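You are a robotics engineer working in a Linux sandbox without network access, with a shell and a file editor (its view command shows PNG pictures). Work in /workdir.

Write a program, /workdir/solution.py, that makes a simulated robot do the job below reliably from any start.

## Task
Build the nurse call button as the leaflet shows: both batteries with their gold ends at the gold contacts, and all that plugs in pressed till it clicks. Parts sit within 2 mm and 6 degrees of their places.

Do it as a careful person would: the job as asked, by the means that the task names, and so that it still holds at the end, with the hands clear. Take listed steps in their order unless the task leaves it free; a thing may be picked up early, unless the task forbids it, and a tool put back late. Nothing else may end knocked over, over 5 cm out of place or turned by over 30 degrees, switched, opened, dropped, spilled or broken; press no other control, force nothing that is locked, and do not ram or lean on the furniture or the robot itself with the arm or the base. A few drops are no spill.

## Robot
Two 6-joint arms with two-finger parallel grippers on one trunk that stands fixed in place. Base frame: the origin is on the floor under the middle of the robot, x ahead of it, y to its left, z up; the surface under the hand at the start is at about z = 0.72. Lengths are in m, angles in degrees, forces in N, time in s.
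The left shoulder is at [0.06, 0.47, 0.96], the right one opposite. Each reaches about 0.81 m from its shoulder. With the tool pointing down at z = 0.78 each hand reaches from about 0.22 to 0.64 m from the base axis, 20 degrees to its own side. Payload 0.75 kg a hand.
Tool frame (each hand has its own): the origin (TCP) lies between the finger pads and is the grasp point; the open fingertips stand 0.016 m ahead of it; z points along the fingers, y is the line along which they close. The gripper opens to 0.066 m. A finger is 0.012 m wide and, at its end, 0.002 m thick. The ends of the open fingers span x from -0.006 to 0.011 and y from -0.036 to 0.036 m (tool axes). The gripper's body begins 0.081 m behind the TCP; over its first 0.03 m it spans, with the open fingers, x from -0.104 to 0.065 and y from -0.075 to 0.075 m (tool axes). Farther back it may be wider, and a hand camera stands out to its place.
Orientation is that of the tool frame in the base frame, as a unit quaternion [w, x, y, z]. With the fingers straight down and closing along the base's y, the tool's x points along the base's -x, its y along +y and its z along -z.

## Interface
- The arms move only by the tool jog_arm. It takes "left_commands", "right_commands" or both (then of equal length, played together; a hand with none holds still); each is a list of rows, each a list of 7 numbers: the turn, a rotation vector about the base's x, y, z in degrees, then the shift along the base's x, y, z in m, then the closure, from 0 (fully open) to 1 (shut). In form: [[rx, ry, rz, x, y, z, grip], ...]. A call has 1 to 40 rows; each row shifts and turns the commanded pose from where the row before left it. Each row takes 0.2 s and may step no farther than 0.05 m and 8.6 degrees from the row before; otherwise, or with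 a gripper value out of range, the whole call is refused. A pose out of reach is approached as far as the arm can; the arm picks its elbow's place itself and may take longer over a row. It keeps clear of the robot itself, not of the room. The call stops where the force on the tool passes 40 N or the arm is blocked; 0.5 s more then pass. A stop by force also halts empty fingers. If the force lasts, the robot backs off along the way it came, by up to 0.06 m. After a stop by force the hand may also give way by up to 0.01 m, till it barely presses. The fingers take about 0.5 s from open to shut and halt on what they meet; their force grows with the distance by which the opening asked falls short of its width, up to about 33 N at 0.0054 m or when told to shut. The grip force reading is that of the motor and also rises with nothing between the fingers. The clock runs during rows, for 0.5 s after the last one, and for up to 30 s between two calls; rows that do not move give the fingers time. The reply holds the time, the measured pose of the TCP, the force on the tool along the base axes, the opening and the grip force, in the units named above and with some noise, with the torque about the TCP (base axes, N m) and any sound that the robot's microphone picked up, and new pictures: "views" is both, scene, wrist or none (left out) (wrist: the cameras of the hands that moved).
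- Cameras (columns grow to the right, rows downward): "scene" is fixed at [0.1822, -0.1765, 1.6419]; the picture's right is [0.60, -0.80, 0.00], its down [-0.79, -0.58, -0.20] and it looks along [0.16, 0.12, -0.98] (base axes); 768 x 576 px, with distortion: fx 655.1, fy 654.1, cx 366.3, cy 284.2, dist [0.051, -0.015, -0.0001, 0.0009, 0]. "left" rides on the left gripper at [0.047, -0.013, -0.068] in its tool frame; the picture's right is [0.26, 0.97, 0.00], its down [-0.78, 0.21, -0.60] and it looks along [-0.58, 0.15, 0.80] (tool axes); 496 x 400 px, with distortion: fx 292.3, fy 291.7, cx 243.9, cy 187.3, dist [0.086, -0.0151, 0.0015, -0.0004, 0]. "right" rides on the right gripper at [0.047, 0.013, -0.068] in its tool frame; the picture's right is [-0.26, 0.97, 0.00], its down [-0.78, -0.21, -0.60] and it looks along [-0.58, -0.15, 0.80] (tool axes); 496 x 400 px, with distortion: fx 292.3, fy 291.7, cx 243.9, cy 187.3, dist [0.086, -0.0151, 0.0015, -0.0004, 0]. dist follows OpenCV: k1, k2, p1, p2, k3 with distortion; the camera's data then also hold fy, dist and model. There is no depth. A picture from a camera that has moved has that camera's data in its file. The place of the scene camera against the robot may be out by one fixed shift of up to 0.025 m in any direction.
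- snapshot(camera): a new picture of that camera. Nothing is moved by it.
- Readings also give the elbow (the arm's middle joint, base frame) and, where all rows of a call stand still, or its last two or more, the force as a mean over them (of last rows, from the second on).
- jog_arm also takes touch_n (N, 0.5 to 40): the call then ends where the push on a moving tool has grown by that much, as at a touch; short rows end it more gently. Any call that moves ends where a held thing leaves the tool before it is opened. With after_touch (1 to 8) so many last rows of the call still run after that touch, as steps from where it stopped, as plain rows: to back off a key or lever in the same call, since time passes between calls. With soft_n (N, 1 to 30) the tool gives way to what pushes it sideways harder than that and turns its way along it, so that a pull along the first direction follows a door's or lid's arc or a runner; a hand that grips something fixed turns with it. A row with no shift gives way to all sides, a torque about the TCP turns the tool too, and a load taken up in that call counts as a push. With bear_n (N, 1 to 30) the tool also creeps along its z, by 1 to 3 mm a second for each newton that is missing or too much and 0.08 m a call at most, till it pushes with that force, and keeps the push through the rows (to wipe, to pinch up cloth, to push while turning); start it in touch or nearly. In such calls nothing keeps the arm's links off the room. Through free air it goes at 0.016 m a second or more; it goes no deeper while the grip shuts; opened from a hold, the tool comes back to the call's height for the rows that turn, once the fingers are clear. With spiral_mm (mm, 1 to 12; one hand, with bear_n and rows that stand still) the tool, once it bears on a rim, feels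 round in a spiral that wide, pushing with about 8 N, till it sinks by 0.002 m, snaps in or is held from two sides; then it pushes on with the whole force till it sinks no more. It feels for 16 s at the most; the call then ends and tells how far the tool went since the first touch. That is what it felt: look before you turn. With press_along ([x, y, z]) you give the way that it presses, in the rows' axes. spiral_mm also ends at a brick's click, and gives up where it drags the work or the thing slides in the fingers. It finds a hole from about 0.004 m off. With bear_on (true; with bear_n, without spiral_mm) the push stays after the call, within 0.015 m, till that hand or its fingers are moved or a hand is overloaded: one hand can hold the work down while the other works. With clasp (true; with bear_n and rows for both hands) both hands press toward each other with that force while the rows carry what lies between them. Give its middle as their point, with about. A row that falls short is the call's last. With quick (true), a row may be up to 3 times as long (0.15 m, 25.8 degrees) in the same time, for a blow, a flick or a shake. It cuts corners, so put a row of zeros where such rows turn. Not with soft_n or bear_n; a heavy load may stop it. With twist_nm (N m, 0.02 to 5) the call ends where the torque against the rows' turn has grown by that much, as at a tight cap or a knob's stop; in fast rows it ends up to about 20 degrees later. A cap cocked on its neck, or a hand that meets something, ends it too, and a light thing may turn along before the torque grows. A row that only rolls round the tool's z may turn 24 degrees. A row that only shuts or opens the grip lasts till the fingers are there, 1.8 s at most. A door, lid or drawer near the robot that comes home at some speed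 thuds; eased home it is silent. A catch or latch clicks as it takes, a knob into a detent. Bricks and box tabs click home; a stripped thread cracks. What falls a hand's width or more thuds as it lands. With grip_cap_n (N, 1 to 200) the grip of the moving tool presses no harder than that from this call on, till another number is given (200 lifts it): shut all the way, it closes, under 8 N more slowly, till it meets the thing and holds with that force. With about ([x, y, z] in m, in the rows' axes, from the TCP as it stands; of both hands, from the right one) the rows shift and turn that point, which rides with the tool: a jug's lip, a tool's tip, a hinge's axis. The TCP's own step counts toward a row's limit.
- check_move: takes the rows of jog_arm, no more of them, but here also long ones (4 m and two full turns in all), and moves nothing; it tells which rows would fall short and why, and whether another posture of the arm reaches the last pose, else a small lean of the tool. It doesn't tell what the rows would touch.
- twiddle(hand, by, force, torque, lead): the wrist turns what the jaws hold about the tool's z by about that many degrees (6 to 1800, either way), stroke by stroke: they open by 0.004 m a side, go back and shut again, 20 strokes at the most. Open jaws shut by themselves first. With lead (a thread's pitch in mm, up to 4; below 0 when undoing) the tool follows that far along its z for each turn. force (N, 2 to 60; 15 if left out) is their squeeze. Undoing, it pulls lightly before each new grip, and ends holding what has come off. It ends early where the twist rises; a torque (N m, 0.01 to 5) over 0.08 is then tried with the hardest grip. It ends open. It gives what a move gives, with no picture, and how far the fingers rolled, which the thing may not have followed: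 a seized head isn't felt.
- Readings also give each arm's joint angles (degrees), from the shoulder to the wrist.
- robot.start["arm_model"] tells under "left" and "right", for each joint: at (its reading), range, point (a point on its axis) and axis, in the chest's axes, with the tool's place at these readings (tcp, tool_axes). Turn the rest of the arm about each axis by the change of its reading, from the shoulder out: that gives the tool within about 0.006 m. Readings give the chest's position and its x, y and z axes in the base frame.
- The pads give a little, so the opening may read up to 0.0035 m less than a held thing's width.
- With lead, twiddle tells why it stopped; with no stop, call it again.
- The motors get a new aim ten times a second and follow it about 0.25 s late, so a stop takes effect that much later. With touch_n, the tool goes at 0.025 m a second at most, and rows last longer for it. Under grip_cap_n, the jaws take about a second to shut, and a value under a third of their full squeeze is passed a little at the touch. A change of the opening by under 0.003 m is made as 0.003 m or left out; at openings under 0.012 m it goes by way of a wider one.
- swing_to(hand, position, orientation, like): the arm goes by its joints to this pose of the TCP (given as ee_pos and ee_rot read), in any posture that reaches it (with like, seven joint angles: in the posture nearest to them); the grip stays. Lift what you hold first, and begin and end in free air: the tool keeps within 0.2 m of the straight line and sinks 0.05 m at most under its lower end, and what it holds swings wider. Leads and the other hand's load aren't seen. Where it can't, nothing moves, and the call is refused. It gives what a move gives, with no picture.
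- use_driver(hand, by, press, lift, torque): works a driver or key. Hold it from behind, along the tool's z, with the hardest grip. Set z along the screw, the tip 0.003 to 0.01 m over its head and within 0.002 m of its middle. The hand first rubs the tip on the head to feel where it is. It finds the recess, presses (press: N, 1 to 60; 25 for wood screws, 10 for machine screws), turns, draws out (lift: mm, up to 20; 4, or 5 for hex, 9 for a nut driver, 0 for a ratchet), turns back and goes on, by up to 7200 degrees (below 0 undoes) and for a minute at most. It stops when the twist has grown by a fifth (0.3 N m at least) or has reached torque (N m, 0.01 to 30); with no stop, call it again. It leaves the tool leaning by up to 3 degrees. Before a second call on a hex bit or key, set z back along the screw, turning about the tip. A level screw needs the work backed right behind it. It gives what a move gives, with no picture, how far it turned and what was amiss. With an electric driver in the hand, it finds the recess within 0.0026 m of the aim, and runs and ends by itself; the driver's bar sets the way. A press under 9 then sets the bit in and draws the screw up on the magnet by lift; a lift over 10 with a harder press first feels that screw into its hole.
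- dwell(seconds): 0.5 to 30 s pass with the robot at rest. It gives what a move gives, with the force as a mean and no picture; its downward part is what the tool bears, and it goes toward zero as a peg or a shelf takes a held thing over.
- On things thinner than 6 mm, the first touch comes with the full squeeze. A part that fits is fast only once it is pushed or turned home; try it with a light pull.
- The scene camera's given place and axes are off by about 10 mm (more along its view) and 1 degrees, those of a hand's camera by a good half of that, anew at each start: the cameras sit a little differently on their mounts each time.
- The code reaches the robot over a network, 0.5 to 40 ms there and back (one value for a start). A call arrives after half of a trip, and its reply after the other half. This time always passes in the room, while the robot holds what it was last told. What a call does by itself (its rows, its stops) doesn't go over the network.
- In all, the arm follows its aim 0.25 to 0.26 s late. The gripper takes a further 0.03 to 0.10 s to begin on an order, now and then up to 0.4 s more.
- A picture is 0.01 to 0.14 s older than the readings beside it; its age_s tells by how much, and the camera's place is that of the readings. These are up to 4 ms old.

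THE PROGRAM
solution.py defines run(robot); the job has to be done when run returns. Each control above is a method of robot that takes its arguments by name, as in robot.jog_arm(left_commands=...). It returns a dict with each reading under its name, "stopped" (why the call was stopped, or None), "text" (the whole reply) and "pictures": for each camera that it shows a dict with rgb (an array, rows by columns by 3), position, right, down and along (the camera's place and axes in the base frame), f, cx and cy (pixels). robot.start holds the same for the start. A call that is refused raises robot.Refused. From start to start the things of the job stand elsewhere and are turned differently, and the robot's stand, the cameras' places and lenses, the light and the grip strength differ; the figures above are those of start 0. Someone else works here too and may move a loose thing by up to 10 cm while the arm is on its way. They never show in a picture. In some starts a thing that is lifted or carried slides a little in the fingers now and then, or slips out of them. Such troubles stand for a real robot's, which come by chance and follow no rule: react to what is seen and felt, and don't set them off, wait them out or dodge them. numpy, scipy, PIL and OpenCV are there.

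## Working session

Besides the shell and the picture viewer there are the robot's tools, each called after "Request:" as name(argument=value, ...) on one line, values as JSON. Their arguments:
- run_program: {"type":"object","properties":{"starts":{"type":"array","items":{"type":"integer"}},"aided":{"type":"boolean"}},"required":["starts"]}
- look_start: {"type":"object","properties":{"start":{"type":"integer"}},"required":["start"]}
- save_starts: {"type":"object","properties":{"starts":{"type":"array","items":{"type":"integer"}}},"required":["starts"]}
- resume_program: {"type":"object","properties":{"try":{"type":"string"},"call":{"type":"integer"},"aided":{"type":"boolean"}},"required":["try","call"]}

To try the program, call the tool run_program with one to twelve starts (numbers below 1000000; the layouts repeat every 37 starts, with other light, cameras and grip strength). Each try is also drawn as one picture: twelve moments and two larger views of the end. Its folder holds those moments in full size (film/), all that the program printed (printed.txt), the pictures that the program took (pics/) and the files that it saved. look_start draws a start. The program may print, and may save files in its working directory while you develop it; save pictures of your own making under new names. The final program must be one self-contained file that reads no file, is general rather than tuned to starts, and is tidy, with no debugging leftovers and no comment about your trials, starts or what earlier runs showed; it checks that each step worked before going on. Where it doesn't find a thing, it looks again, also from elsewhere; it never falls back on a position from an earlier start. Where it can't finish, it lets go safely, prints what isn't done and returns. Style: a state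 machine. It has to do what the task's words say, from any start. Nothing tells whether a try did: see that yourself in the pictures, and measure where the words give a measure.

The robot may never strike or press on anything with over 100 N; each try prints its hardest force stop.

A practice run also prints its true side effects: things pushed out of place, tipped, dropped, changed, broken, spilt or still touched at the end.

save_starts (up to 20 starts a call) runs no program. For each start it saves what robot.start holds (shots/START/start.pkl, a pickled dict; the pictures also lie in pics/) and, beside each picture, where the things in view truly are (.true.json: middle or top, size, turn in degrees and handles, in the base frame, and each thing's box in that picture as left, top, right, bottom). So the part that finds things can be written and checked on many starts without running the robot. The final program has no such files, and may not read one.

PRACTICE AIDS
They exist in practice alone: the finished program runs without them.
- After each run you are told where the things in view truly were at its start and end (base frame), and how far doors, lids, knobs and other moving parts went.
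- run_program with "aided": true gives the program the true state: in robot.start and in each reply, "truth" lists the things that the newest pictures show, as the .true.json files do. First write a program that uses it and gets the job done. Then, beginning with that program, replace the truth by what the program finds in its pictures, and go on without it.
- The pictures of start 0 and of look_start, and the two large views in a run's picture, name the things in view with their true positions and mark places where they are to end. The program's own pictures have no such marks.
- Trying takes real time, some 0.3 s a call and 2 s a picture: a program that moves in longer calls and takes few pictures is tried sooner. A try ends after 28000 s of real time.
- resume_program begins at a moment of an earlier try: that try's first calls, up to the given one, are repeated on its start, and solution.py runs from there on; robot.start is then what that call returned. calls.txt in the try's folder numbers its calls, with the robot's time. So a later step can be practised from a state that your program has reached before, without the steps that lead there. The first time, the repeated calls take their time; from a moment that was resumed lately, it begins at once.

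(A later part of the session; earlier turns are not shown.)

Request:
run_program(starts=[212,192,217,219,210,218,211,196,205,188,221,200], aided=true)

```text
start 212: the program ran to its end; ended at 1509 s after 701 calls; force stops 0; side effects: none; picture: runs/048_start212/film.png
truly, at the start (base frame, m): circuit board middle [0.595, 0.25, 0.741], turned -90.0 degrees; signal lamp middle [0.387, 0.395, 0.727], turned -163.0 degrees; round buzzer middle [0.461, 0.252, 0.735], turned 25.0 degrees; push switch middle [0.51, 0.255, 0.736], turned -90.0 degrees; radio module middle [0.5, 0.322, 0.735], turned 159.0 degrees; battery cell middle [0.52, -0.123, 0.736], turned 44.0 degrees; battery cell middle [0.383, -0.105, 0.736], turned -31.0 degrees; call unit cover middle [0.429, 0.114, 0.742], turned 64.0 degrees; round call key middle [0.6, -0.163, 0.737], turned 90.0 degrees; lamp lens middle [0.482, -0.03, 0.737], turned 170.0 degrees; purple work board middle [0.51, 0.065, 0.728], turned -90.0 degrees; call unit back middle [0.56, 0.065, 0.739], turned -90.0 degrees
truly, at the end (base frame, m): call unit cover middle [0.559, 0.066, 0.748], turned -90.0 degrees; round call key middle [0.559, 0.078, 0.764], turned 134.0 degrees; lamp lens middle [0.559, 0.13, 0.764], turned -152.0 degrees
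The call button is built.
calls 701 pics 150 real 2968 cpu 383 setbacks 0

start 192: the program ran to its end; ended at 3149 s after 919 calls; force stops 0; side effects: none; picture: runs/048_start192/film.png
truly, at the start (base frame, m): circuit board middle [0.595, 0.2, 0.741], turned -90.0 degrees; signal lamp middle [0.388, 0.337, 0.726], turned -130.0 degrees; round buzzer middle [0.492, 0.127, 0.735], turned -124.0 degrees; push switch middle [0.505, 0.169, 0.736], turned 130.0 degrees; radio module middle [0.361, 0.253, 0.726], turned 12.0 degrees; battery cell middle [0.532, -0.12, 0.736], turned -138.0 degrees; battery cell middle [0.385, -0.215, 0.736], turned 15.0 degrees; call unit cover middle [0.44, 0.015, 0.742], turned -90.0 degrees; round call key middle [0.566, -0.223, 0.737], turned 75.0 degrees; lamp lens middle [0.377, 0.044, 0.737], turned 95.0 degrees; purple work board middle [0.51, 0.015, 0.728], turned -90.0 degrees; call unit back middle [0.56, 0.015, 0.739], turned -90.0 degrees; call button leaflet middle [0.745, 0.015, 0.853], turned -90.0 degrees
truly, at the end (base frame, m): call unit cover middle [0.56, 0.015, 0.748], turned -90.0 degrees; round call key middle [0.56, 0.027, 0.764], turned 47.0 degrees; lamp lens middle [0.56, 0.079, 0.764], turned 41.0 degrees
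The call button is built.
calls 919 pics 238 real 5296 cpu 1426 setbacks 28

start 217: the program ran to its end; ended at 1535 s after 696 calls; force stops 0; side effects: none; picture: runs/048_start217/film.png
truly, at the start (base frame, m): circuit board middle [0.595, 0.15, 0.741], turned -90.0 degrees; signal lamp middle [0.572, 0.075, 0.736], turned 155.0 degrees; round buzzer middle [0.504, 0.126, 0.735], turned 98.0 degrees; push switch middle [0.51, 0.155, 0.736], turned -90.0 degrees; radio module middle [0.355, 0.136, 0.726], turned 1.0 degrees; battery cell middle [0.56, -0.212, 0.736], turned 48.0 degrees; battery cell middle [0.502, -0.237, 0.736], turned 139.0 degrees; call unit cover middle [0.427, -0.02, 0.742], turned -60.0 degrees; round call key middle [0.365, -0.305, 0.733], turned -108.0 degrees; lamp lens middle [0.399, -0.144, 0.737], turned -146.0 degrees; purple work board middle [0.51, -0.035, 0.728], turned -90.0 degrees; call unit back middle [0.56, -0.035, 0.739], turned -90.0 degrees; call button leaflet middle [0.749, 0.006, 0.853], turned -90.0 degrees
truly, at the end (base frame, m): circuit board middle [0.559, -0.007, 0.743], turned -90.0 degrees; push switch middle [0.559, -0.024, 0.748], turned -88.0 degrees; radio module middle [0.554, -0.047, 0.747], turned -90.0 degrees; call unit cover middle [0.559, -0.036, 0.748], turned -90.0 degrees; round call key middle [0.559, -0.024, 0.764], turned 26.0 degrees; lamp lens middle [0.559, 0.028, 0.764], turned -45.0 degrees
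The call button is built.
calls 696 pics 156 real 3250 cpu 488 setbacks 3

start 219: the program ran to its end; ended at 1659 s after 812 calls; force stops 0; side effects: none; picture: runs/048_start219/film.png
truly, at the start (base frame, m): circuit board middle [0.595, 0.1, 0.741], turned -90.0 degrees; signal lamp middle [0.516, 0.112, 0.736], turned -3.0 degrees; round buzzer middle [0.459, -0.087, 0.735], turned 8.0 degrees; push switch middle [0.498, -0.122, 0.736], turned -174.0 degrees; radio module middle [0.417, 0.177, 0.735], turned -157.0 degrees; battery cell middle [0.473, -0.313, 0.736], turned -33.0 degrees; battery cell middle [0.544, -0.218, 0.736], turned 86.0 degrees; call unit cover middle [0.44, 0.026, 0.742], turned 107.0 degrees; round call key middle [0.387, -0.149, 0.737], turned 149.0 degrees; lamp lens middle [0.36, -0.126, 0.729], turned -89.0 degrees; purple work board middle [0.51, -0.085, 0.728], turned -90.0 degrees; call unit back middle [0.56, -0.085, 0.739], turned -90.0 degrees
truly, at the end (base frame, m): call unit cover middle [0.559, -0.086, 0.748], turned -90.0 degrees; round call key middle [0.559, -0.074, 0.764], turned -16.0 degrees; lamp lens middle [0.559, -0.022, 0.764], turned 153.0 degrees
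The call button is built.
calls 812 pics 177 real 3209 cpu 445 setbacks 4

start 210: the program ran to its end; ended at 1972 s after 926 calls; force stops 0; side effects: none; picture: runs/048_start210/film.png
truly, at the start (base frame, m): circuit board middle [0.385, 0.173, 0.741], turned -45.0 degrees; signal lamp middle [0.288, 0.056, 0.736], turned 139.0 degrees; round buzzer middle [0.338, 0.044, 0.735], turned 126.0 degrees; push switch middle [0.411, 0.015, 0.736], turned 81.0 degrees; radio module middle [0.293, -0.06, 0.726], turned -89.0 degrees; battery cell middle [0.681, -0.135, 0.736], turned 168.0 degrees; battery cell middle [0.545, -0.124, 0.736], turned -94.0 degrees; call unit cover middle [0.407, -0.067, 0.742], turned -45.0 degrees; round call key middle [0.443, -0.211, 0.733], turned 3.0 degrees; lamp lens middle [0.565, -0.296, 0.737], turned -146.0 degrees; purple work board middle [0.456, -0.018, 0.728], turned -45.0 degrees; call unit back middle [0.491, 0.018, 0.739], turned -45.0 degrees; call button leaflet middle [0.628, 0.146, 0.853], turned -45.0 degrees
truly, at the end (base frame, m): call unit cover middle [0.491, 0.019, 0.748], turned -45.0 degrees; round call key middle [0.483, 0.027, 0.764], turned 113.0 degrees; lamp lens middle [0.446, 0.064, 0.764], turned 139.0 degrees
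The call button is built.
calls 926 pics 204 real 3647 cpu 596 setbacks 5

start 218: the program ran to its end; ended at 1413 s after 638 calls; force stops 0; side effects: none; picture: runs/048_start218/film.png
truly, at the start (base frame, m): circuit board middle [0.495, 0.05, 0.741], turned -90.0 degrees; signal lamp middle [0.478, -0.023, 0.736], turned -140.0 degrees; round buzzer middle [0.402, -0.061, 0.735], turned 54.0 degrees; push switch middle [0.431, 0.007, 0.736], turned -13.0 degrees; radio module middle [0.267, 0.039, 0.726], turned -52.0 degrees; battery cell middle [0.456, -0.322, 0.736], turned -1.0 degrees; battery cell middle [0.418, -0.378, 0.736], turned -161.0 degrees; call unit cover middle [0.34, -0.135, 0.742], turned -90.0 degrees; round call key middle [0.264, -0.092, 0.733], turned -79.0 degrees; lamp lens middle [0.435, -0.273, 0.737], turned 154.0 degrees; purple work board middle [0.41, -0.135, 0.728], turned -90.0 degrees; call unit back middle [0.46, -0.135, 0.739], turned -90.0 degrees; call button leaflet middle [0.645, -0.135, 0.853], turned -90.0 degrees
truly, at the end (base frame, m): radio module middle [0.454, -0.147, 0.747], turned 89.0 degrees; call unit cover middle [0.459, -0.136, 0.748], turned -90.0 degrees; round call key middle [0.459, -0.124, 0.764], turned -117.0 degrees; lamp lens middle [0.459, -0.072, 0.764], turned -72.0 degrees; purple work board middle [0.41, -0.135, 0.728], turned -90.0 degrees; call unit back middle [0.459, -0.136, 0.739], turned -90.0 degrees
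The call button is built.
calls 638 pics 151 real 3144 cpu 465 setbacks 2

start 211: the program ran to its end; ended at 1316 s after 565 calls; force stops 0; side effects: none; picture: runs/048_start211/film.png
truly, at the start (base frame, m): circuit board middle [0.545, 0.2, 0.741], turned -90.0 degrees; signal lamp middle [0.351, 0.313, 0.727], turned 134.0 degrees; round buzzer middle [0.455, 0.047, 0.735], turned 83.0 degrees; push switch middle [0.421, 0.165, 0.736], turned 83.0 degrees; radio module middle [0.343, 0.133, 0.735], turned 121.0 degrees; battery cell middle [0.537, -0.13, 0.737], turned 116.0 degrees; battery cell middle [0.526, -0.217, 0.736], turned 14.0 degrees; call unit cover middle [0.387, -0.083, 0.742], turned 75.0 degrees; round call key middle [0.315, -0.219, 0.733], turned -51.0 degrees; lamp lens middle [0.609, -0.22, 0.729], turned -88.0 degrees; purple work board middle [0.46, 0.015, 0.728], turned -90.0 degrees; call unit back middle [0.51, 0.015, 0.739], turned -90.0 degrees; call button leaflet middle [0.698, 0.03, 0.853], turned -89.0 degrees
truly, at the end (base frame, m): call unit cover middle [0.509, 0.015, 0.748], turned -90.0 degrees; round call key middle [0.509, 0.027, 0.764], turned 180.0 degrees; lamp lens middle [0.509, 0.079, 0.764], turned -76.0 degrees
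The call button is built.
calls 565 pics 134 real 2653 cpu 353 setbacks 2

start 196: the program ran to its end; ended at 1621 s after 724 calls; force stops 0; side effects: none; picture: runs/048_start196/film.png
truly, at the start (base frame, m): circuit board middle [0.545, 0.15, 0.741], turned -90.0 degrees; signal lamp middle [0.316, 0.045, 0.726], turned -93.0 degrees; round buzzer middle [0.445, -0.026, 0.735], turned 92.0 degrees; push switch middle [0.468, 0.125, 0.736], turned 116.0 degrees; radio module middle [0.487, 0.222, 0.735], turned -113.0 degrees; battery cell middle [0.516, -0.17, 0.736], turned 150.0 degrees; battery cell middle [0.559, -0.262, 0.736], turned 2.0 degrees; call unit cover middle [0.39, -0.035, 0.742], turned -90.0 degrees; round call key middle [0.451, -0.185, 0.737], turned 21.0 degrees; lamp lens middle [0.325, -0.371, 0.729], turned 177.0 degrees; purple work board middle [0.46, -0.035, 0.728], turned -90.0 degrees; call unit back middle [0.51, -0.035, 0.739], turned -90.0 degrees; call button leaflet middle [0.695, -0.035, 0.853], turned -90.0 degrees
truly, at the end (base frame, m): circuit board middle [0.509, -0.005, 0.743], turned -90.0 degrees; push switch middle [0.509, -0.022, 0.748], turned -179.0 degrees; radio module middle [0.504, -0.045, 0.748], turned -91.0 degrees; call unit cover middle [0.509, -0.034, 0.748], turned -90.0 degrees; round call key middle [0.509, -0.022, 0.764], turned -139.0 degrees; lamp lens middle [0.509, 0.03, 0.764], turned 111.0 degrees
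The call button is built.
calls 724 pics 160 real 3269 cpu 497 setbacks 0

start 205: the program ran to its end; ended at 1312 s after 568 calls; force stops 0; side effects: none; picture: runs/048_start205/film.png
truly, at the start (base frame, m): circuit board middle [0.495, 0.05, 0.741], turned -90.0 degrees; signal lamp middle [0.267, 0.135, 0.727], turned -176.0 degrees; round buzzer middle [0.382, -0.005, 0.735], turned 141.0 degrees; push switch middle [0.362, 0.051, 0.736], turned 95.0 degrees; radio module middle [0.361, 0.124, 0.735], turned -10.0 degrees; battery cell middle [0.467, -0.279, 0.736], turned -75.0 degrees; battery cell middle [0.442, -0.356, 0.736], turned 180.0 degrees; call unit cover middle [0.34, -0.135, 0.742], turned -90.0 degrees; round call key middle [0.264, 0.01, 0.733], turned 137.0 degrees; lamp lens middle [0.283, -0.357, 0.737], turned 149.0 degrees; purple work board middle [0.41, -0.135, 0.728], turned -90.0 degrees; call unit back middle [0.46, -0.135, 0.739], turned -90.0 degrees; call button leaflet middle [0.652, -0.129, 0.853], turned -90.0 degrees
truly, at the end (base frame, m): circuit board middle [0.46, -0.106, 0.743], turned -90.0 degrees; signal lamp middle [0.461, -0.071, 0.748], turned -43.0 degrees; round buzzer middle [0.46, -0.095, 0.747], turned 1.0 degrees; push switch middle [0.46, -0.123, 0.748], turned -91.0 degrees; radio module middle [0.455, -0.146, 0.747], turned -90.0 degrees; call unit cover middle [0.461, -0.135, 0.748], turned -90.0 degrees; round call key middle [0.461, -0.123, 0.764], turned 94.0 degrees; lamp lens middle [0.461, -0.071, 0.764], turned -132.0 degrees; purple work board middle [0.41, -0.135, 0.728], turned -90.0 degrees; call unit back middle [0.461, -0.135, 0.739], turned -90.0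 degrees
The call button is built.
calls 568 pics 138 real 2786 cpu 409 setbacks 1

start 188: the program ran to its end; ended at 1029 s after 519 calls; force stops 0; side effects: none; picture: runs/048_start188/film.png
truly, at the start (base frame, m): circuit board middle [0.545, 0.15, 0.741], turned -90.0 degrees; signal lamp middle [0.561, 0.008, 0.736], turned -53.0 degrees; round buzzer middle [0.442, 0.076, 0.735], turned 48.0 degrees; push switch middle [0.456, -0.06, 0.736], turned 11.0 degrees; radio module middle [0.352, 0.249, 0.735], turned -158.0 degrees; battery cell middle [0.531, -0.282, 0.736], turned -151.0 degrees; battery cell middle [0.331, -0.222, 0.736], turned 132.0 degrees; call unit cover middle [0.39, -0.035, 0.742], turned -90.0 degrees; round call key middle [0.324, -0.337, 0.733], turned -108.0 degrees; lamp lens middle [0.454, -0.1, 0.737], turned -102.0 degrees; purple work board middle [0.46, -0.035, 0.728], turned -90.0 degrees; call unit back middle [0.51, -0.035, 0.739], turned -90.0 degrees; call button leaflet middle [0.695, -0.035, 0.853], turned -90.0 degrees
truly, at the end (base frame, m): circuit board middle [0.509, -0.007, 0.743], turned -90.0 degrees; push switch middle [0.509, -0.024, 0.748], turned 91.0 degrees; radio module middle [0.504, -0.047, 0.748], turned -90.0 degrees; call unit cover middle [0.509, -0.036, 0.748], turned -90.0 degrees; lamp lens middle [0.509, 0.028, 0.764], turned -7.0 degrees
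The call button is built.
calls 519 pics 111 real 2188 cpu 282 setbacks 0

start 221: the program ran to its end; ended at 3540 s after 2259 calls; force stops 0; side effects: none; picture: runs/048_start221/film.png
truly, at the start (base frame, m): circuit board middle [0.495, 0.2, 0.741], turned -90.0 degrees; signal lamp middle [0.352, 0.173, 0.736], turned 100.0 degrees; round buzzer middle [0.405, 0.07, 0.735], turned 55.0 degrees; push switch middle [0.397, 0.111, 0.736], turned -124.0 degrees; radio module middle [0.428, 0.244, 0.735], turned -137.0 degrees; battery cell middle [0.44, -0.204, 0.736], turned -159.0 degrees; battery cell middle [0.34, -0.133, 0.736], turned -119.0 degrees; call unit cover middle [0.312, 0.049, 0.742], turned -108.0 degrees; round call key middle [0.265, -0.256, 0.733], turned -122.0 degrees; lamp lens middle [0.344, -0.181, 0.737], turned 83.0 degrees; purple work board middle [0.41, 0.015, 0.728], turned -90.0 degrees; call unit back middle [0.46, 0.015, 0.739], turned -90.0 degrees; call button leaflet middle [0.645, 0.015, 0.853], turned -90.0 degrees
truly, at the end (base frame, m): circuit board middle [0.46, 0.044, 0.743], turned -90.0 degrees; signal lamp middle [0.391, 0.071, 0.735], turned 179.0 degrees; round buzzer middle [0.509, 0.048, 0.735], turned 8.0 degrees; push switch middle [0.46, 0.027, 0.748], turned 180.0 degrees; radio module middle [0.458, 0.014, 0.747], turned 90.0 degrees; battery cell middle [0.473, -0.038, 0.745], turned -90.0 degrees; battery cell middle [0.448, -0.038, 0.746], turned -90.0 degrees; call unit cover middle [0.374, 0.206, 0.742], turned 135.0 degrees; round call key middle [0.262, -0.255, 0.732], turned -121.0 degrees; lamp lens middle [0.344, -0.18, 0.737], turned 83.0 degrees
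Not done: cover, lens, key not fitted.
calls 2259 pics 402 real 5303 cpu 597 setbacks 32

start 200: the program ran to its end; ended at 1439 s after 676 calls; force stops 0; side effects: none; picture: runs/048_start200/film.png
truly, at the start (base frame, m): circuit board middle [0.545, 0.25, 0.741], turned -90.0 degrees; signal lamp middle [0.316, 0.315, 0.727], turned -130.0 degrees; round buzzer middle [0.441, 0.211, 0.735], turned -23.0 degrees; push switch middle [0.503, 0.232, 0.736], turned 39.0 degrees; radio module middle [0.374, 0.143, 0.735], turned 10.0 degrees; battery cell middle [0.549, -0.066, 0.736], turned 44.0 degrees; battery cell middle [0.475, -0.154, 0.736], turned 92.0 degrees; call unit cover middle [0.408, -0.08, 0.742], turned 82.0 degrees; round call key middle [0.334, -0.215, 0.737], turned 121.0 degrees; lamp lens middle [0.305, 0.155, 0.73], turned -69.0 degrees; purple work board middle [0.46, 0.065, 0.728], turned -90.0 degrees; call unit back middle [0.51, 0.065, 0.739], turned -90.0 degrees; call button leaflet middle [0.695, 0.065, 0.853], turned -90.0 degrees
truly, at the end (base frame, m): call unit cover middle [0.51, 0.065, 0.748], turned -90.0 degrees; round call key middle [0.51, 0.077, 0.764], turned -94.0 degrees; lamp lens middle [0.51, 0.129, 0.764], turned 131.0 degrees
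The call button is built.
calls 676 pics 153 real 2847 cpu 397 setbacks 0
```

```bash
cd /workdir; grep -n "^ *[0-9]* \(==\|PRINT\|- decide\|- insert\|- press\|- withdraw\|- straighten\)\|snap" runs/048_start221/log.txt | cut -c1-170 | head -120
```

```text
87: 121 == next_part work board right #19 cpu 103   
106: 157 - decide cover right #27 cpu 114 U[ -36.2 -147.1   11.6] tilt 0 yaw -18 | err [-2.2  0.9 -1.4] tilt 0 yaw -18 [151.5  -6.7   0.1 -17.5] 
107: 157 == next_part cover right #27 cpu 114   
124: 190 - decide circuit board left #34 cpu 124 U[-185.2   35.8   12.6] tilt 1 yaw -0 | err [-0.2  0.8  0.6] tilt 0 yaw 0 [160.3  -1.4   1.   -0.3] 
145: 217 - insert circuit board left #49 cpu 127   [-0.5  0.1 -0.2] [ 0.  -0.7 -0.2]
157: 240 - decide circuit board left #68 cpu 128 U[-29.4   0.2  13.8] tilt 1 yaw -0 | err [ 0.6 -0.8 -0.2] tilt 0 yaw 0 [ 0.5 -0.2  0.5 -0.1] 
158: 240 == next_part circuit board left #68 cpu 128   
177: 262 - decide buzzer left #74 cpu 141 U[-54.8 -54.3   5.6] tilt 2 yaw 89 | err [ 0.2 -0.3 -0.4] tilt 0 yaw 145 [ 56.6 -12.8   1.6   0. ] 
206: 298 - insert buzzer left #91 cpu 144   [ 0.5  0.  -0.8] [ 0.7  3.1 -0.8]
212: 313    #103 None snap []
220: 320 - decide buzzer left #108 cpu 145 U[-40.7  -0.2  18.9] tilt 2 yaw -0 | err [-0.7 -0.2  0.9] tilt 1 yaw 54 [ 0.6  0.8  2.7 -0. ] 
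221: 320 == next_part buzzer left #108 cpu 145   
230: 324 - decide lamp left #110 cpu 156 U[-157.7 -108.1    7.3] tilt 1 yaw 90 | err [-0.7 -1.1  0.3] tilt 0 yaw -170 [142.3 -12.1   1.4  -0. ] 
259: 362 - insert lamp left #127 cpu 159   [ 0.6 -0.1 -0.8] [ 0.3  0.  -0.2]
265: 376    #139 None snap []
273: 384 - decide lamp left #144 cpu 160 U[-65.3  -0.1  20.7] tilt 3 yaw -0 | err [-1.3 -0.1  1.7] tilt 1 yaw 130 [ 1.4  1.5  2.4 -0. ] 
274: 384 == next_part lamp left #144 cpu 160   
290: 402 - decide radio left #150 cpu 175 U[-227.   -32.7    8. ] tilt 1 yaw 134 | err [ 1.  -1.7  2. ] tilt 0 yaw -47 [240.4 -10.8   1.  -46.1] 
313: 437 - insert radio left #168 cpu 178   [-1.8  0.   3.1] [-0.5  1.5 -0.6]
319: 451    #179 None snap []
327: 459 - decide radio left #184 cpu 179 U[11.4 -5.4 21.6] tilt 2 yaw -1 | err [ 0.4 -0.4  3.6] tilt 0 yaw -1 [ 0.4  3.3  1.9 -1. ] 
328: 459 == next_part radio left #184 cpu 179   
335: 463 - decide switch left #186 cpu 183 U[-95.6 -62.8   7.2] tilt 0 yaw 147 | err [-0.6 -0.8  0.2] tilt 0 yaw -34 [104.  -12.2   1.1 -32.7] 
364: 496 - insert switch left #205 cpu 186   [-0.2  0.2 -1.4] [0.3 1.  0.2]
378: 517 - withdraw switch left #224 cpu 187   [-0.1  0.2 -1.5] [0.5 1.7 0.2]
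398: 523 - insert switch left #231 cpu 189   [-0.1  0.1 -1.4] [1.1 2.2 0.4]
415: 564 - withdraw switch left #268 cpu 190   [ 0.   0.1 -1.6] [1.1 2.2 0.4]
435: 571 - insert switch left #275 cpu 192   [-0.1  0.1 -1.3] [1.3 2.6 0.7]
446: 583 - withdraw switch left #286 cpu 193   [-0.1  0.2 -1.4] [1.3 2.7 0.8]
451: 584 PRINT Setback: the switch does not go in.
478: 627 - decide switch left #307 cpu 209 U[-133.9  -65.8    9.2] tilt 1 yaw 135 | err [ 4.1 -0.8  2.2] tilt 0 yaw -44 [138.7 -10.3   1.2  44.9] 
479: 627 == next_part switch left #307 cpu 209   
484: 638 - decide circuit board left #309 cpu 210 U[-28.8  -0.3  14.6] tilt 1 yaw 0 | err [ 0.2 -0.3  0.6] tilt 0 yaw 0 [0.3 0.6 1.3 0. ] 
485: 638 == next_part circuit board left #309 cpu 210   
497: 660 - decide switch left #315 cpu 224 U[-135.   -65.     9.6] tilt 0 yaw 135 | err [3.  0.  2.6] tilt 0 yaw -44 [138.5 -10.3   0.5 -44.9] 
526: 704 - insert switch left #339 cpu 227   [ 0.  -0.1  1.5] [ 1.   0.8 -0.2]
568: 763 - decide switch left #374 cpu 249 U[-25.3  -1.6  20.5] tilt 90 yaw -76 | err [-0.3  0.4  1.5] tilt 90 yaw 99 [ 6.4  8.3 90.1  6. ] 
569: 763 == next_part switch left #374 cpu 249   
574: 777 - decide circuit board left #376 cpu 250 U[-29.2   0.   14.3] tilt 1 yaw -0 | err [-0.2  0.   0.3] tilt 0 yaw 0 [ 0.2  0.3  1.  -0.2] 
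575: 777 == next_part circuit board left #376 cpu 250   
589: 813 - decide switch left #384 cpu 265 U[-25.4  -1.8  20.5] tilt 91 yaw -80 | err [-0.4  0.2  1.5] tilt 90 yaw 99 [ 6.2  8.4 90.9  6.2] 
619: 876 - decide switch left #417 cpu 275 U[-159.6 -114.7    7.3] tilt 0 yaw 135 | err [ 0.4 -0.7  0.3] tilt 0 yaw -135 [186.8 -12.4   0.8 -44.7] 
642: 918 - insert switch left #440 cpu 278   [-0.5  0.1 -0.2] [ 0.6  0.  -0.1]
653: 934 - withdraw switch left #455 cpu 279   [-0.4  0.1 -0.3] [ 0.5  0.  -0.1]
673: 940 - insert switch left #462 cpu 281   [-0.5  0.2 -0.1] [ 1.  -0.3  0.1]
684: 962 - withdraw switch left #481 cpu 282   [-0.3  0.1 -0.4] [ 1.1 -0.1  0.1]
704: 968 - insert switch left #488 cpu 284   [-0.3  0.1 -0.5] [ 1.6 -0.3 -0.1]
716: 988 - withdraw switch left #506 cpu 285   [-0.3  0.1 -0.5] [ 1.6 -0.4 -0. ]
721: 989 PRINT Setback: the switch does not go in.
748:1031 - decide switch left #529 cpu 298 U[-133.3  -67.5    8.9] tilt 1 yaw 135 | err [ 4.7 -2.5  1.9] tilt 0 yaw -44 [138.6 -10.3   1.1 -44.4] 
749:1031 == next_part switch left #529 cpu 298   
754:1041 - decide circuit board left #531 cpu 299 U[-28.9  -0.3  14.9] tilt 1 yaw -0 | err [ 0.1 -0.3  0.9] tilt 0 yaw 0 [ 0.3  0.9  1.1 -0.1] 
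755:1041 == next_part circuit board left #531 cpu 299   
762:1045 - decide switch left #533 cpu 302 U[-132.9  -66.9    7.4] tilt 0 yaw 136 | err [ 5.1 -1.9  0.4] tilt 0 yaw -44 [138.2 -12.4   0.8 -44.4] 
797:1103 - decide switch left #571 cpu 309 U[-20.1 -76.2   6.8] tilt 1 yaw 119 | err [-0.1 -0.2 -0.2] tilt 0 yaw -60 [ 76.3 -12.9   3.2  28.9] 
828:1128 - insert switch left #588 cpu 312   [ 0.3 -0.1 -1.5] [ 1.5  0.9 -0.5]
830:1142 PRINT Setback: the switch cannot be lined up with its place.
847:1148 - insert switch left #606 cpu 314   [-0.   0.2 -0.9] [ 1.6  1.2 -0.2]
858:1168 - withdraw switch left #624 cpu 315   [ 0.   0.1 -1.2] [ 1.6  1.2 -0.2]
878:1182 - insert switch left #632 cpu 317   [ 0.3  0.1 -1.7] [ 1.9  1.8 -0.3]
890:1202 - withdraw switch left #650 cpu 318   [ 0.6 -0.  -2.5] [ 1.4  1.8 -0.2]
895:1204 PRINT Setback: the switch does not go in.
920:1247 - decide switch left #673 cpu 330 U[-232.9  -13.     7.6] tilt 1 yaw 149 | err [ 0.1 -1.   0.6] tilt 0 yaw -120 [221.6 -11.9   0.9 -30.7] 
921:1247 == next_part switch left #673 cpu 330   
926:1258 - decide circuit board left #675 cpu 331 U[-28.6   0.2  14.5] tilt 1 yaw 0 | err [0.4 0.2 0.5] tilt 0 yaw 0 [0.4 0.5 0.9 0. ] 
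927:1258 == next_part circuit board left #675 cpu 331   
932:1263 - decide switch left #677 cpu 334 U[-232.9  -13.6    7.6] tilt 1 yaw 150 | err [ 0.1 -1.6  0.6] tilt 0 yaw -120 [221.7 -12.    0.4 -29.6] 
955:1304 - insert switch left #705 cpu 336   [-1.6 -0.  -0.1] [ 0.1 -1.2 -0.4]
974:1371 - withdraw switch left #765 cpu 337   [-1.6 -0.2 -2.7] [ 0.  -1.6  0. ]
994:1377 - insert switch left #772 cpu 339   [-1.7 -0.1 -2.5] [-0.3 -1.2  0.5]
996:1391 PRINT Setback: the switch cannot be lined up with its place.
1013:1397 - insert switch left #790 cpu 341   [-2.3  0.1 -0.9] [-0.2 -1.   0.3]
1025:1414 - withdraw switch left #805 cpu 342   [-2.3  0.1 -1.1] [-0.1 -0.8  0.3]
1030:1415 PRINT Setback: the switch does not go in.
1053:1460 - decide switch left #829 cpu 354 U[-233.6  -15.5    7.9] tilt 0 yaw 149 | err [-1.6  0.5  0.9] tilt 0 yaw -120 [222.6 -11.8   1.8 -31. ] 
1054:1460 == next_part switch left #829 cpu 354   
1059:1471 - decide circuit board left #831 cpu 355 U[-28.5   0.5  14.2] tilt 0 yaw -0 | err [-0.5 -0.5  0.2] tilt 0 yaw 0 [ 0.7  0.3  0.4 -0.1] 
1060:1471 == next_part circuit board left #831 cpu 355   
1065:1475 - decide switch left #833 cpu 358 U[-232.8  -16.2    7.4] tilt 1 yaw 150 | err [-0.8 -0.2  0.4] tilt 0 yaw -120 [221.9 -12.1   0.2 -29.7] 
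1088:1518 - insert switch left #862 cpu 360   [-0.  0. -1.] [-0.2  1.1  0.1]
1094:1539    #880 None snap []
1102:1546 - decide switch left #885 cpu 360 U[-12.2  -0.3  19.6] tilt 0 yaw -1 | err [-0.2 -0.3  0.6] tilt 1 yaw -90 [ 0.8  0.6  1.  -0.1] 
1103:1546 == next_part switch left #885 cpu 360   
1108:1558 - decide battery right #888 cpu 362 U[219.2 -19.1   5. ] tilt 1 yaw -69 | err [-1.8 -0.1 -2. ] tilt 9 yaw -69 [169.1 -10.7   0.9 -69. ] 
1131:1585 - insert battery right #907 cpu 364   [ 1.9  0.1 -1.3] [0.4 0.4 0.3]
1136:1599    #919 None snap []
1144:1606 - decide battery right #924 cpu 365 U[52.4 12.3 15.9] tilt 2 yaw -0 | err [-0.6  0.3 -0.1] tilt 1 yaw 0 [ 0.6 -0.1  2.2 -0.1] 
1145:1606 == next_part battery right #924 cpu 365   
1150:1609 - decide battery right #926 cpu 367 U[ 148.8 -118.9    5.1] tilt 1 yaw -29 | err [ 0.8 -0.9 -1.9] tilt 9 yaw -29 [143.2 -11.    0.7 -29.3] 
1179:1629 - insert battery right #939 cpu 369   [ 0.9 -0.  -4. ] [-0.   2.1  0.2]
1183:1649    #956 None snap []
1191:1655 - decide battery right #961 cpu 371 U[ 52.4 -12.4  16.2] tilt 1 yaw -1 | err [-0.6  0.6 -0.8] tilt 2 yaw 0 [ 0.6  0.2  0.8 -0.8] 
1192:1655 == next_part battery right #961 cpu 371   
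1197:1668 - decide circuit board left #964 cpu 371 U[-28.8  -0.2  14.2] tilt 1 yaw -0 | err [-0.8  0.8  0.2] tilt 0 yaw 0 [ 0.3  0.2  0.6 -0.1] 
1198:1668 == next_part circuit board left #964 cpu 371   
1212:1679 - decide buzzer left #970 cpu 374 U[-39.5   0.   18.9] tilt 1 yaw -0 | err [ -7.5 -49.   12.9] tilt 0 yaw 98 [ 0.  0.  0. -0.] 
1213:1679 == next_part buzzer left #970 cpu 374   
1224:1689 - decide circuit board left #976 cpu 376 U[-28.7  -0.1  13.9] tilt 0 yaw -0 | err [-0.7  0.9 -0.1] tilt 0 yaw 0 [ 0.3 -0.1  0.4 -0.1] 
1225:1689 == next_part circuit board left #976 cpu 376   
1239:1702 - decide lamp left #982 cpu 378 U[-61.9   1.1  16.2] tilt 2 yaw -0 | err [-7.9 70.1 10.2] tilt 90 yaw -91 [ 1.8 -2.8  1.8 -0. ] 
1240:1702 == next_part lamp left #982 cpu 378   
1246:1704 - decide radio left #984 cpu 378 U[11.4 -4.5 20.1] tilt 1 yaw 0 | err [ 9.4 -1.5  2.1] tilt 180 yaw -180 [0.8 1.4 0.3 0.3] 
1247:1704 == next_part radio left #984 cpu 378   
1253:1706 - decide switch left #986 cpu 379 U[-11.3  -0.2  20.2] tilt 2 yaw 1 | err [-0.3  0.8  1.2] tilt 0 yaw -90 [0.5 0.8 1.7 0.8] 
1254:1706 == next_part switch left #986 cpu 379   
1260:1709 - decide battery left #988 cpu 380 U[52.  12.4 16. ] tilt 1 yaw 0 | err [-1.   0.4 -0. ] tilt 1 yaw 0 [ 1.  -0.   0.6  0.2] 
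1261:1709 == next_part battery left #988 cpu 380   
1267:1711 - decide battery left #990 cpu 381 U[ 52.2 -12.4  16.5] tilt 2 yaw -1 | err [-0.8  0.6 -0.5] tilt 2 yaw 0 [ 0.8  0.5  1.7 -0.6] 
1268:1711 == next_part battery left #990 cpu 381   
1282:1733 - decide cover right #997 cpu 387 U[ -34.7 -147.6   12.6] tilt 0 yaw -17 | err [-1.7  0.4 -0.4] tilt 0 yaw -18 [151.6  -6.    0.2 -17.4] 
1300:1776 - insert cover left #1025 cpu 388   [ 1.4 -0.   0.4] [-0.2 -0.1 -0.6]
1310:1799 - withdraw cover left #1045 cpu 389   [ 1.5 -0.1  0.3] [-0.1 -0.  -0.7]
1320:1804 - insert cover left #1052 cpu 389   [ 1.5 -0.1  0.3] [-0.   0.  -0.7]
1332:1837 - withdraw cover left #1081 cpu 390   [ 1.7 -0.1  0.2] [ 0.1  0.6 -0.6]
1342:1843 - insert cover left #1088 cpu 391   [ 1.7 -0.1  0.2] [ 0.2  0.7 -0.6]
1352:1869 - withdraw cover left #1111 cpu 391   [ 1.7 -0.1  0.1] [ 0.2  0.9 -0.6]
1354:1870 PRINT Setback: the cover does not go in.
1378:1911 - decide cover left #1135 cpu 399 U[-188.1  -81.1   14.1] tilt 1 yaw -135 | err [ 1.9 -0.1  1.1] tilt 0 yaw -135 [ 204.8   -4.7    0.6 -135.3] 
1379:1911 == next_part cover left #1135 cpu 399   
1384:1920 - decide circuit board left #1137 cpu 400 U[-28.8  -0.2  14.2] tilt 1 yaw -0 | err [ 0.2 -0.2  0.2] tilt 0 yaw 0 [ 0.2  0.2  0.5 -0.2] 
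```

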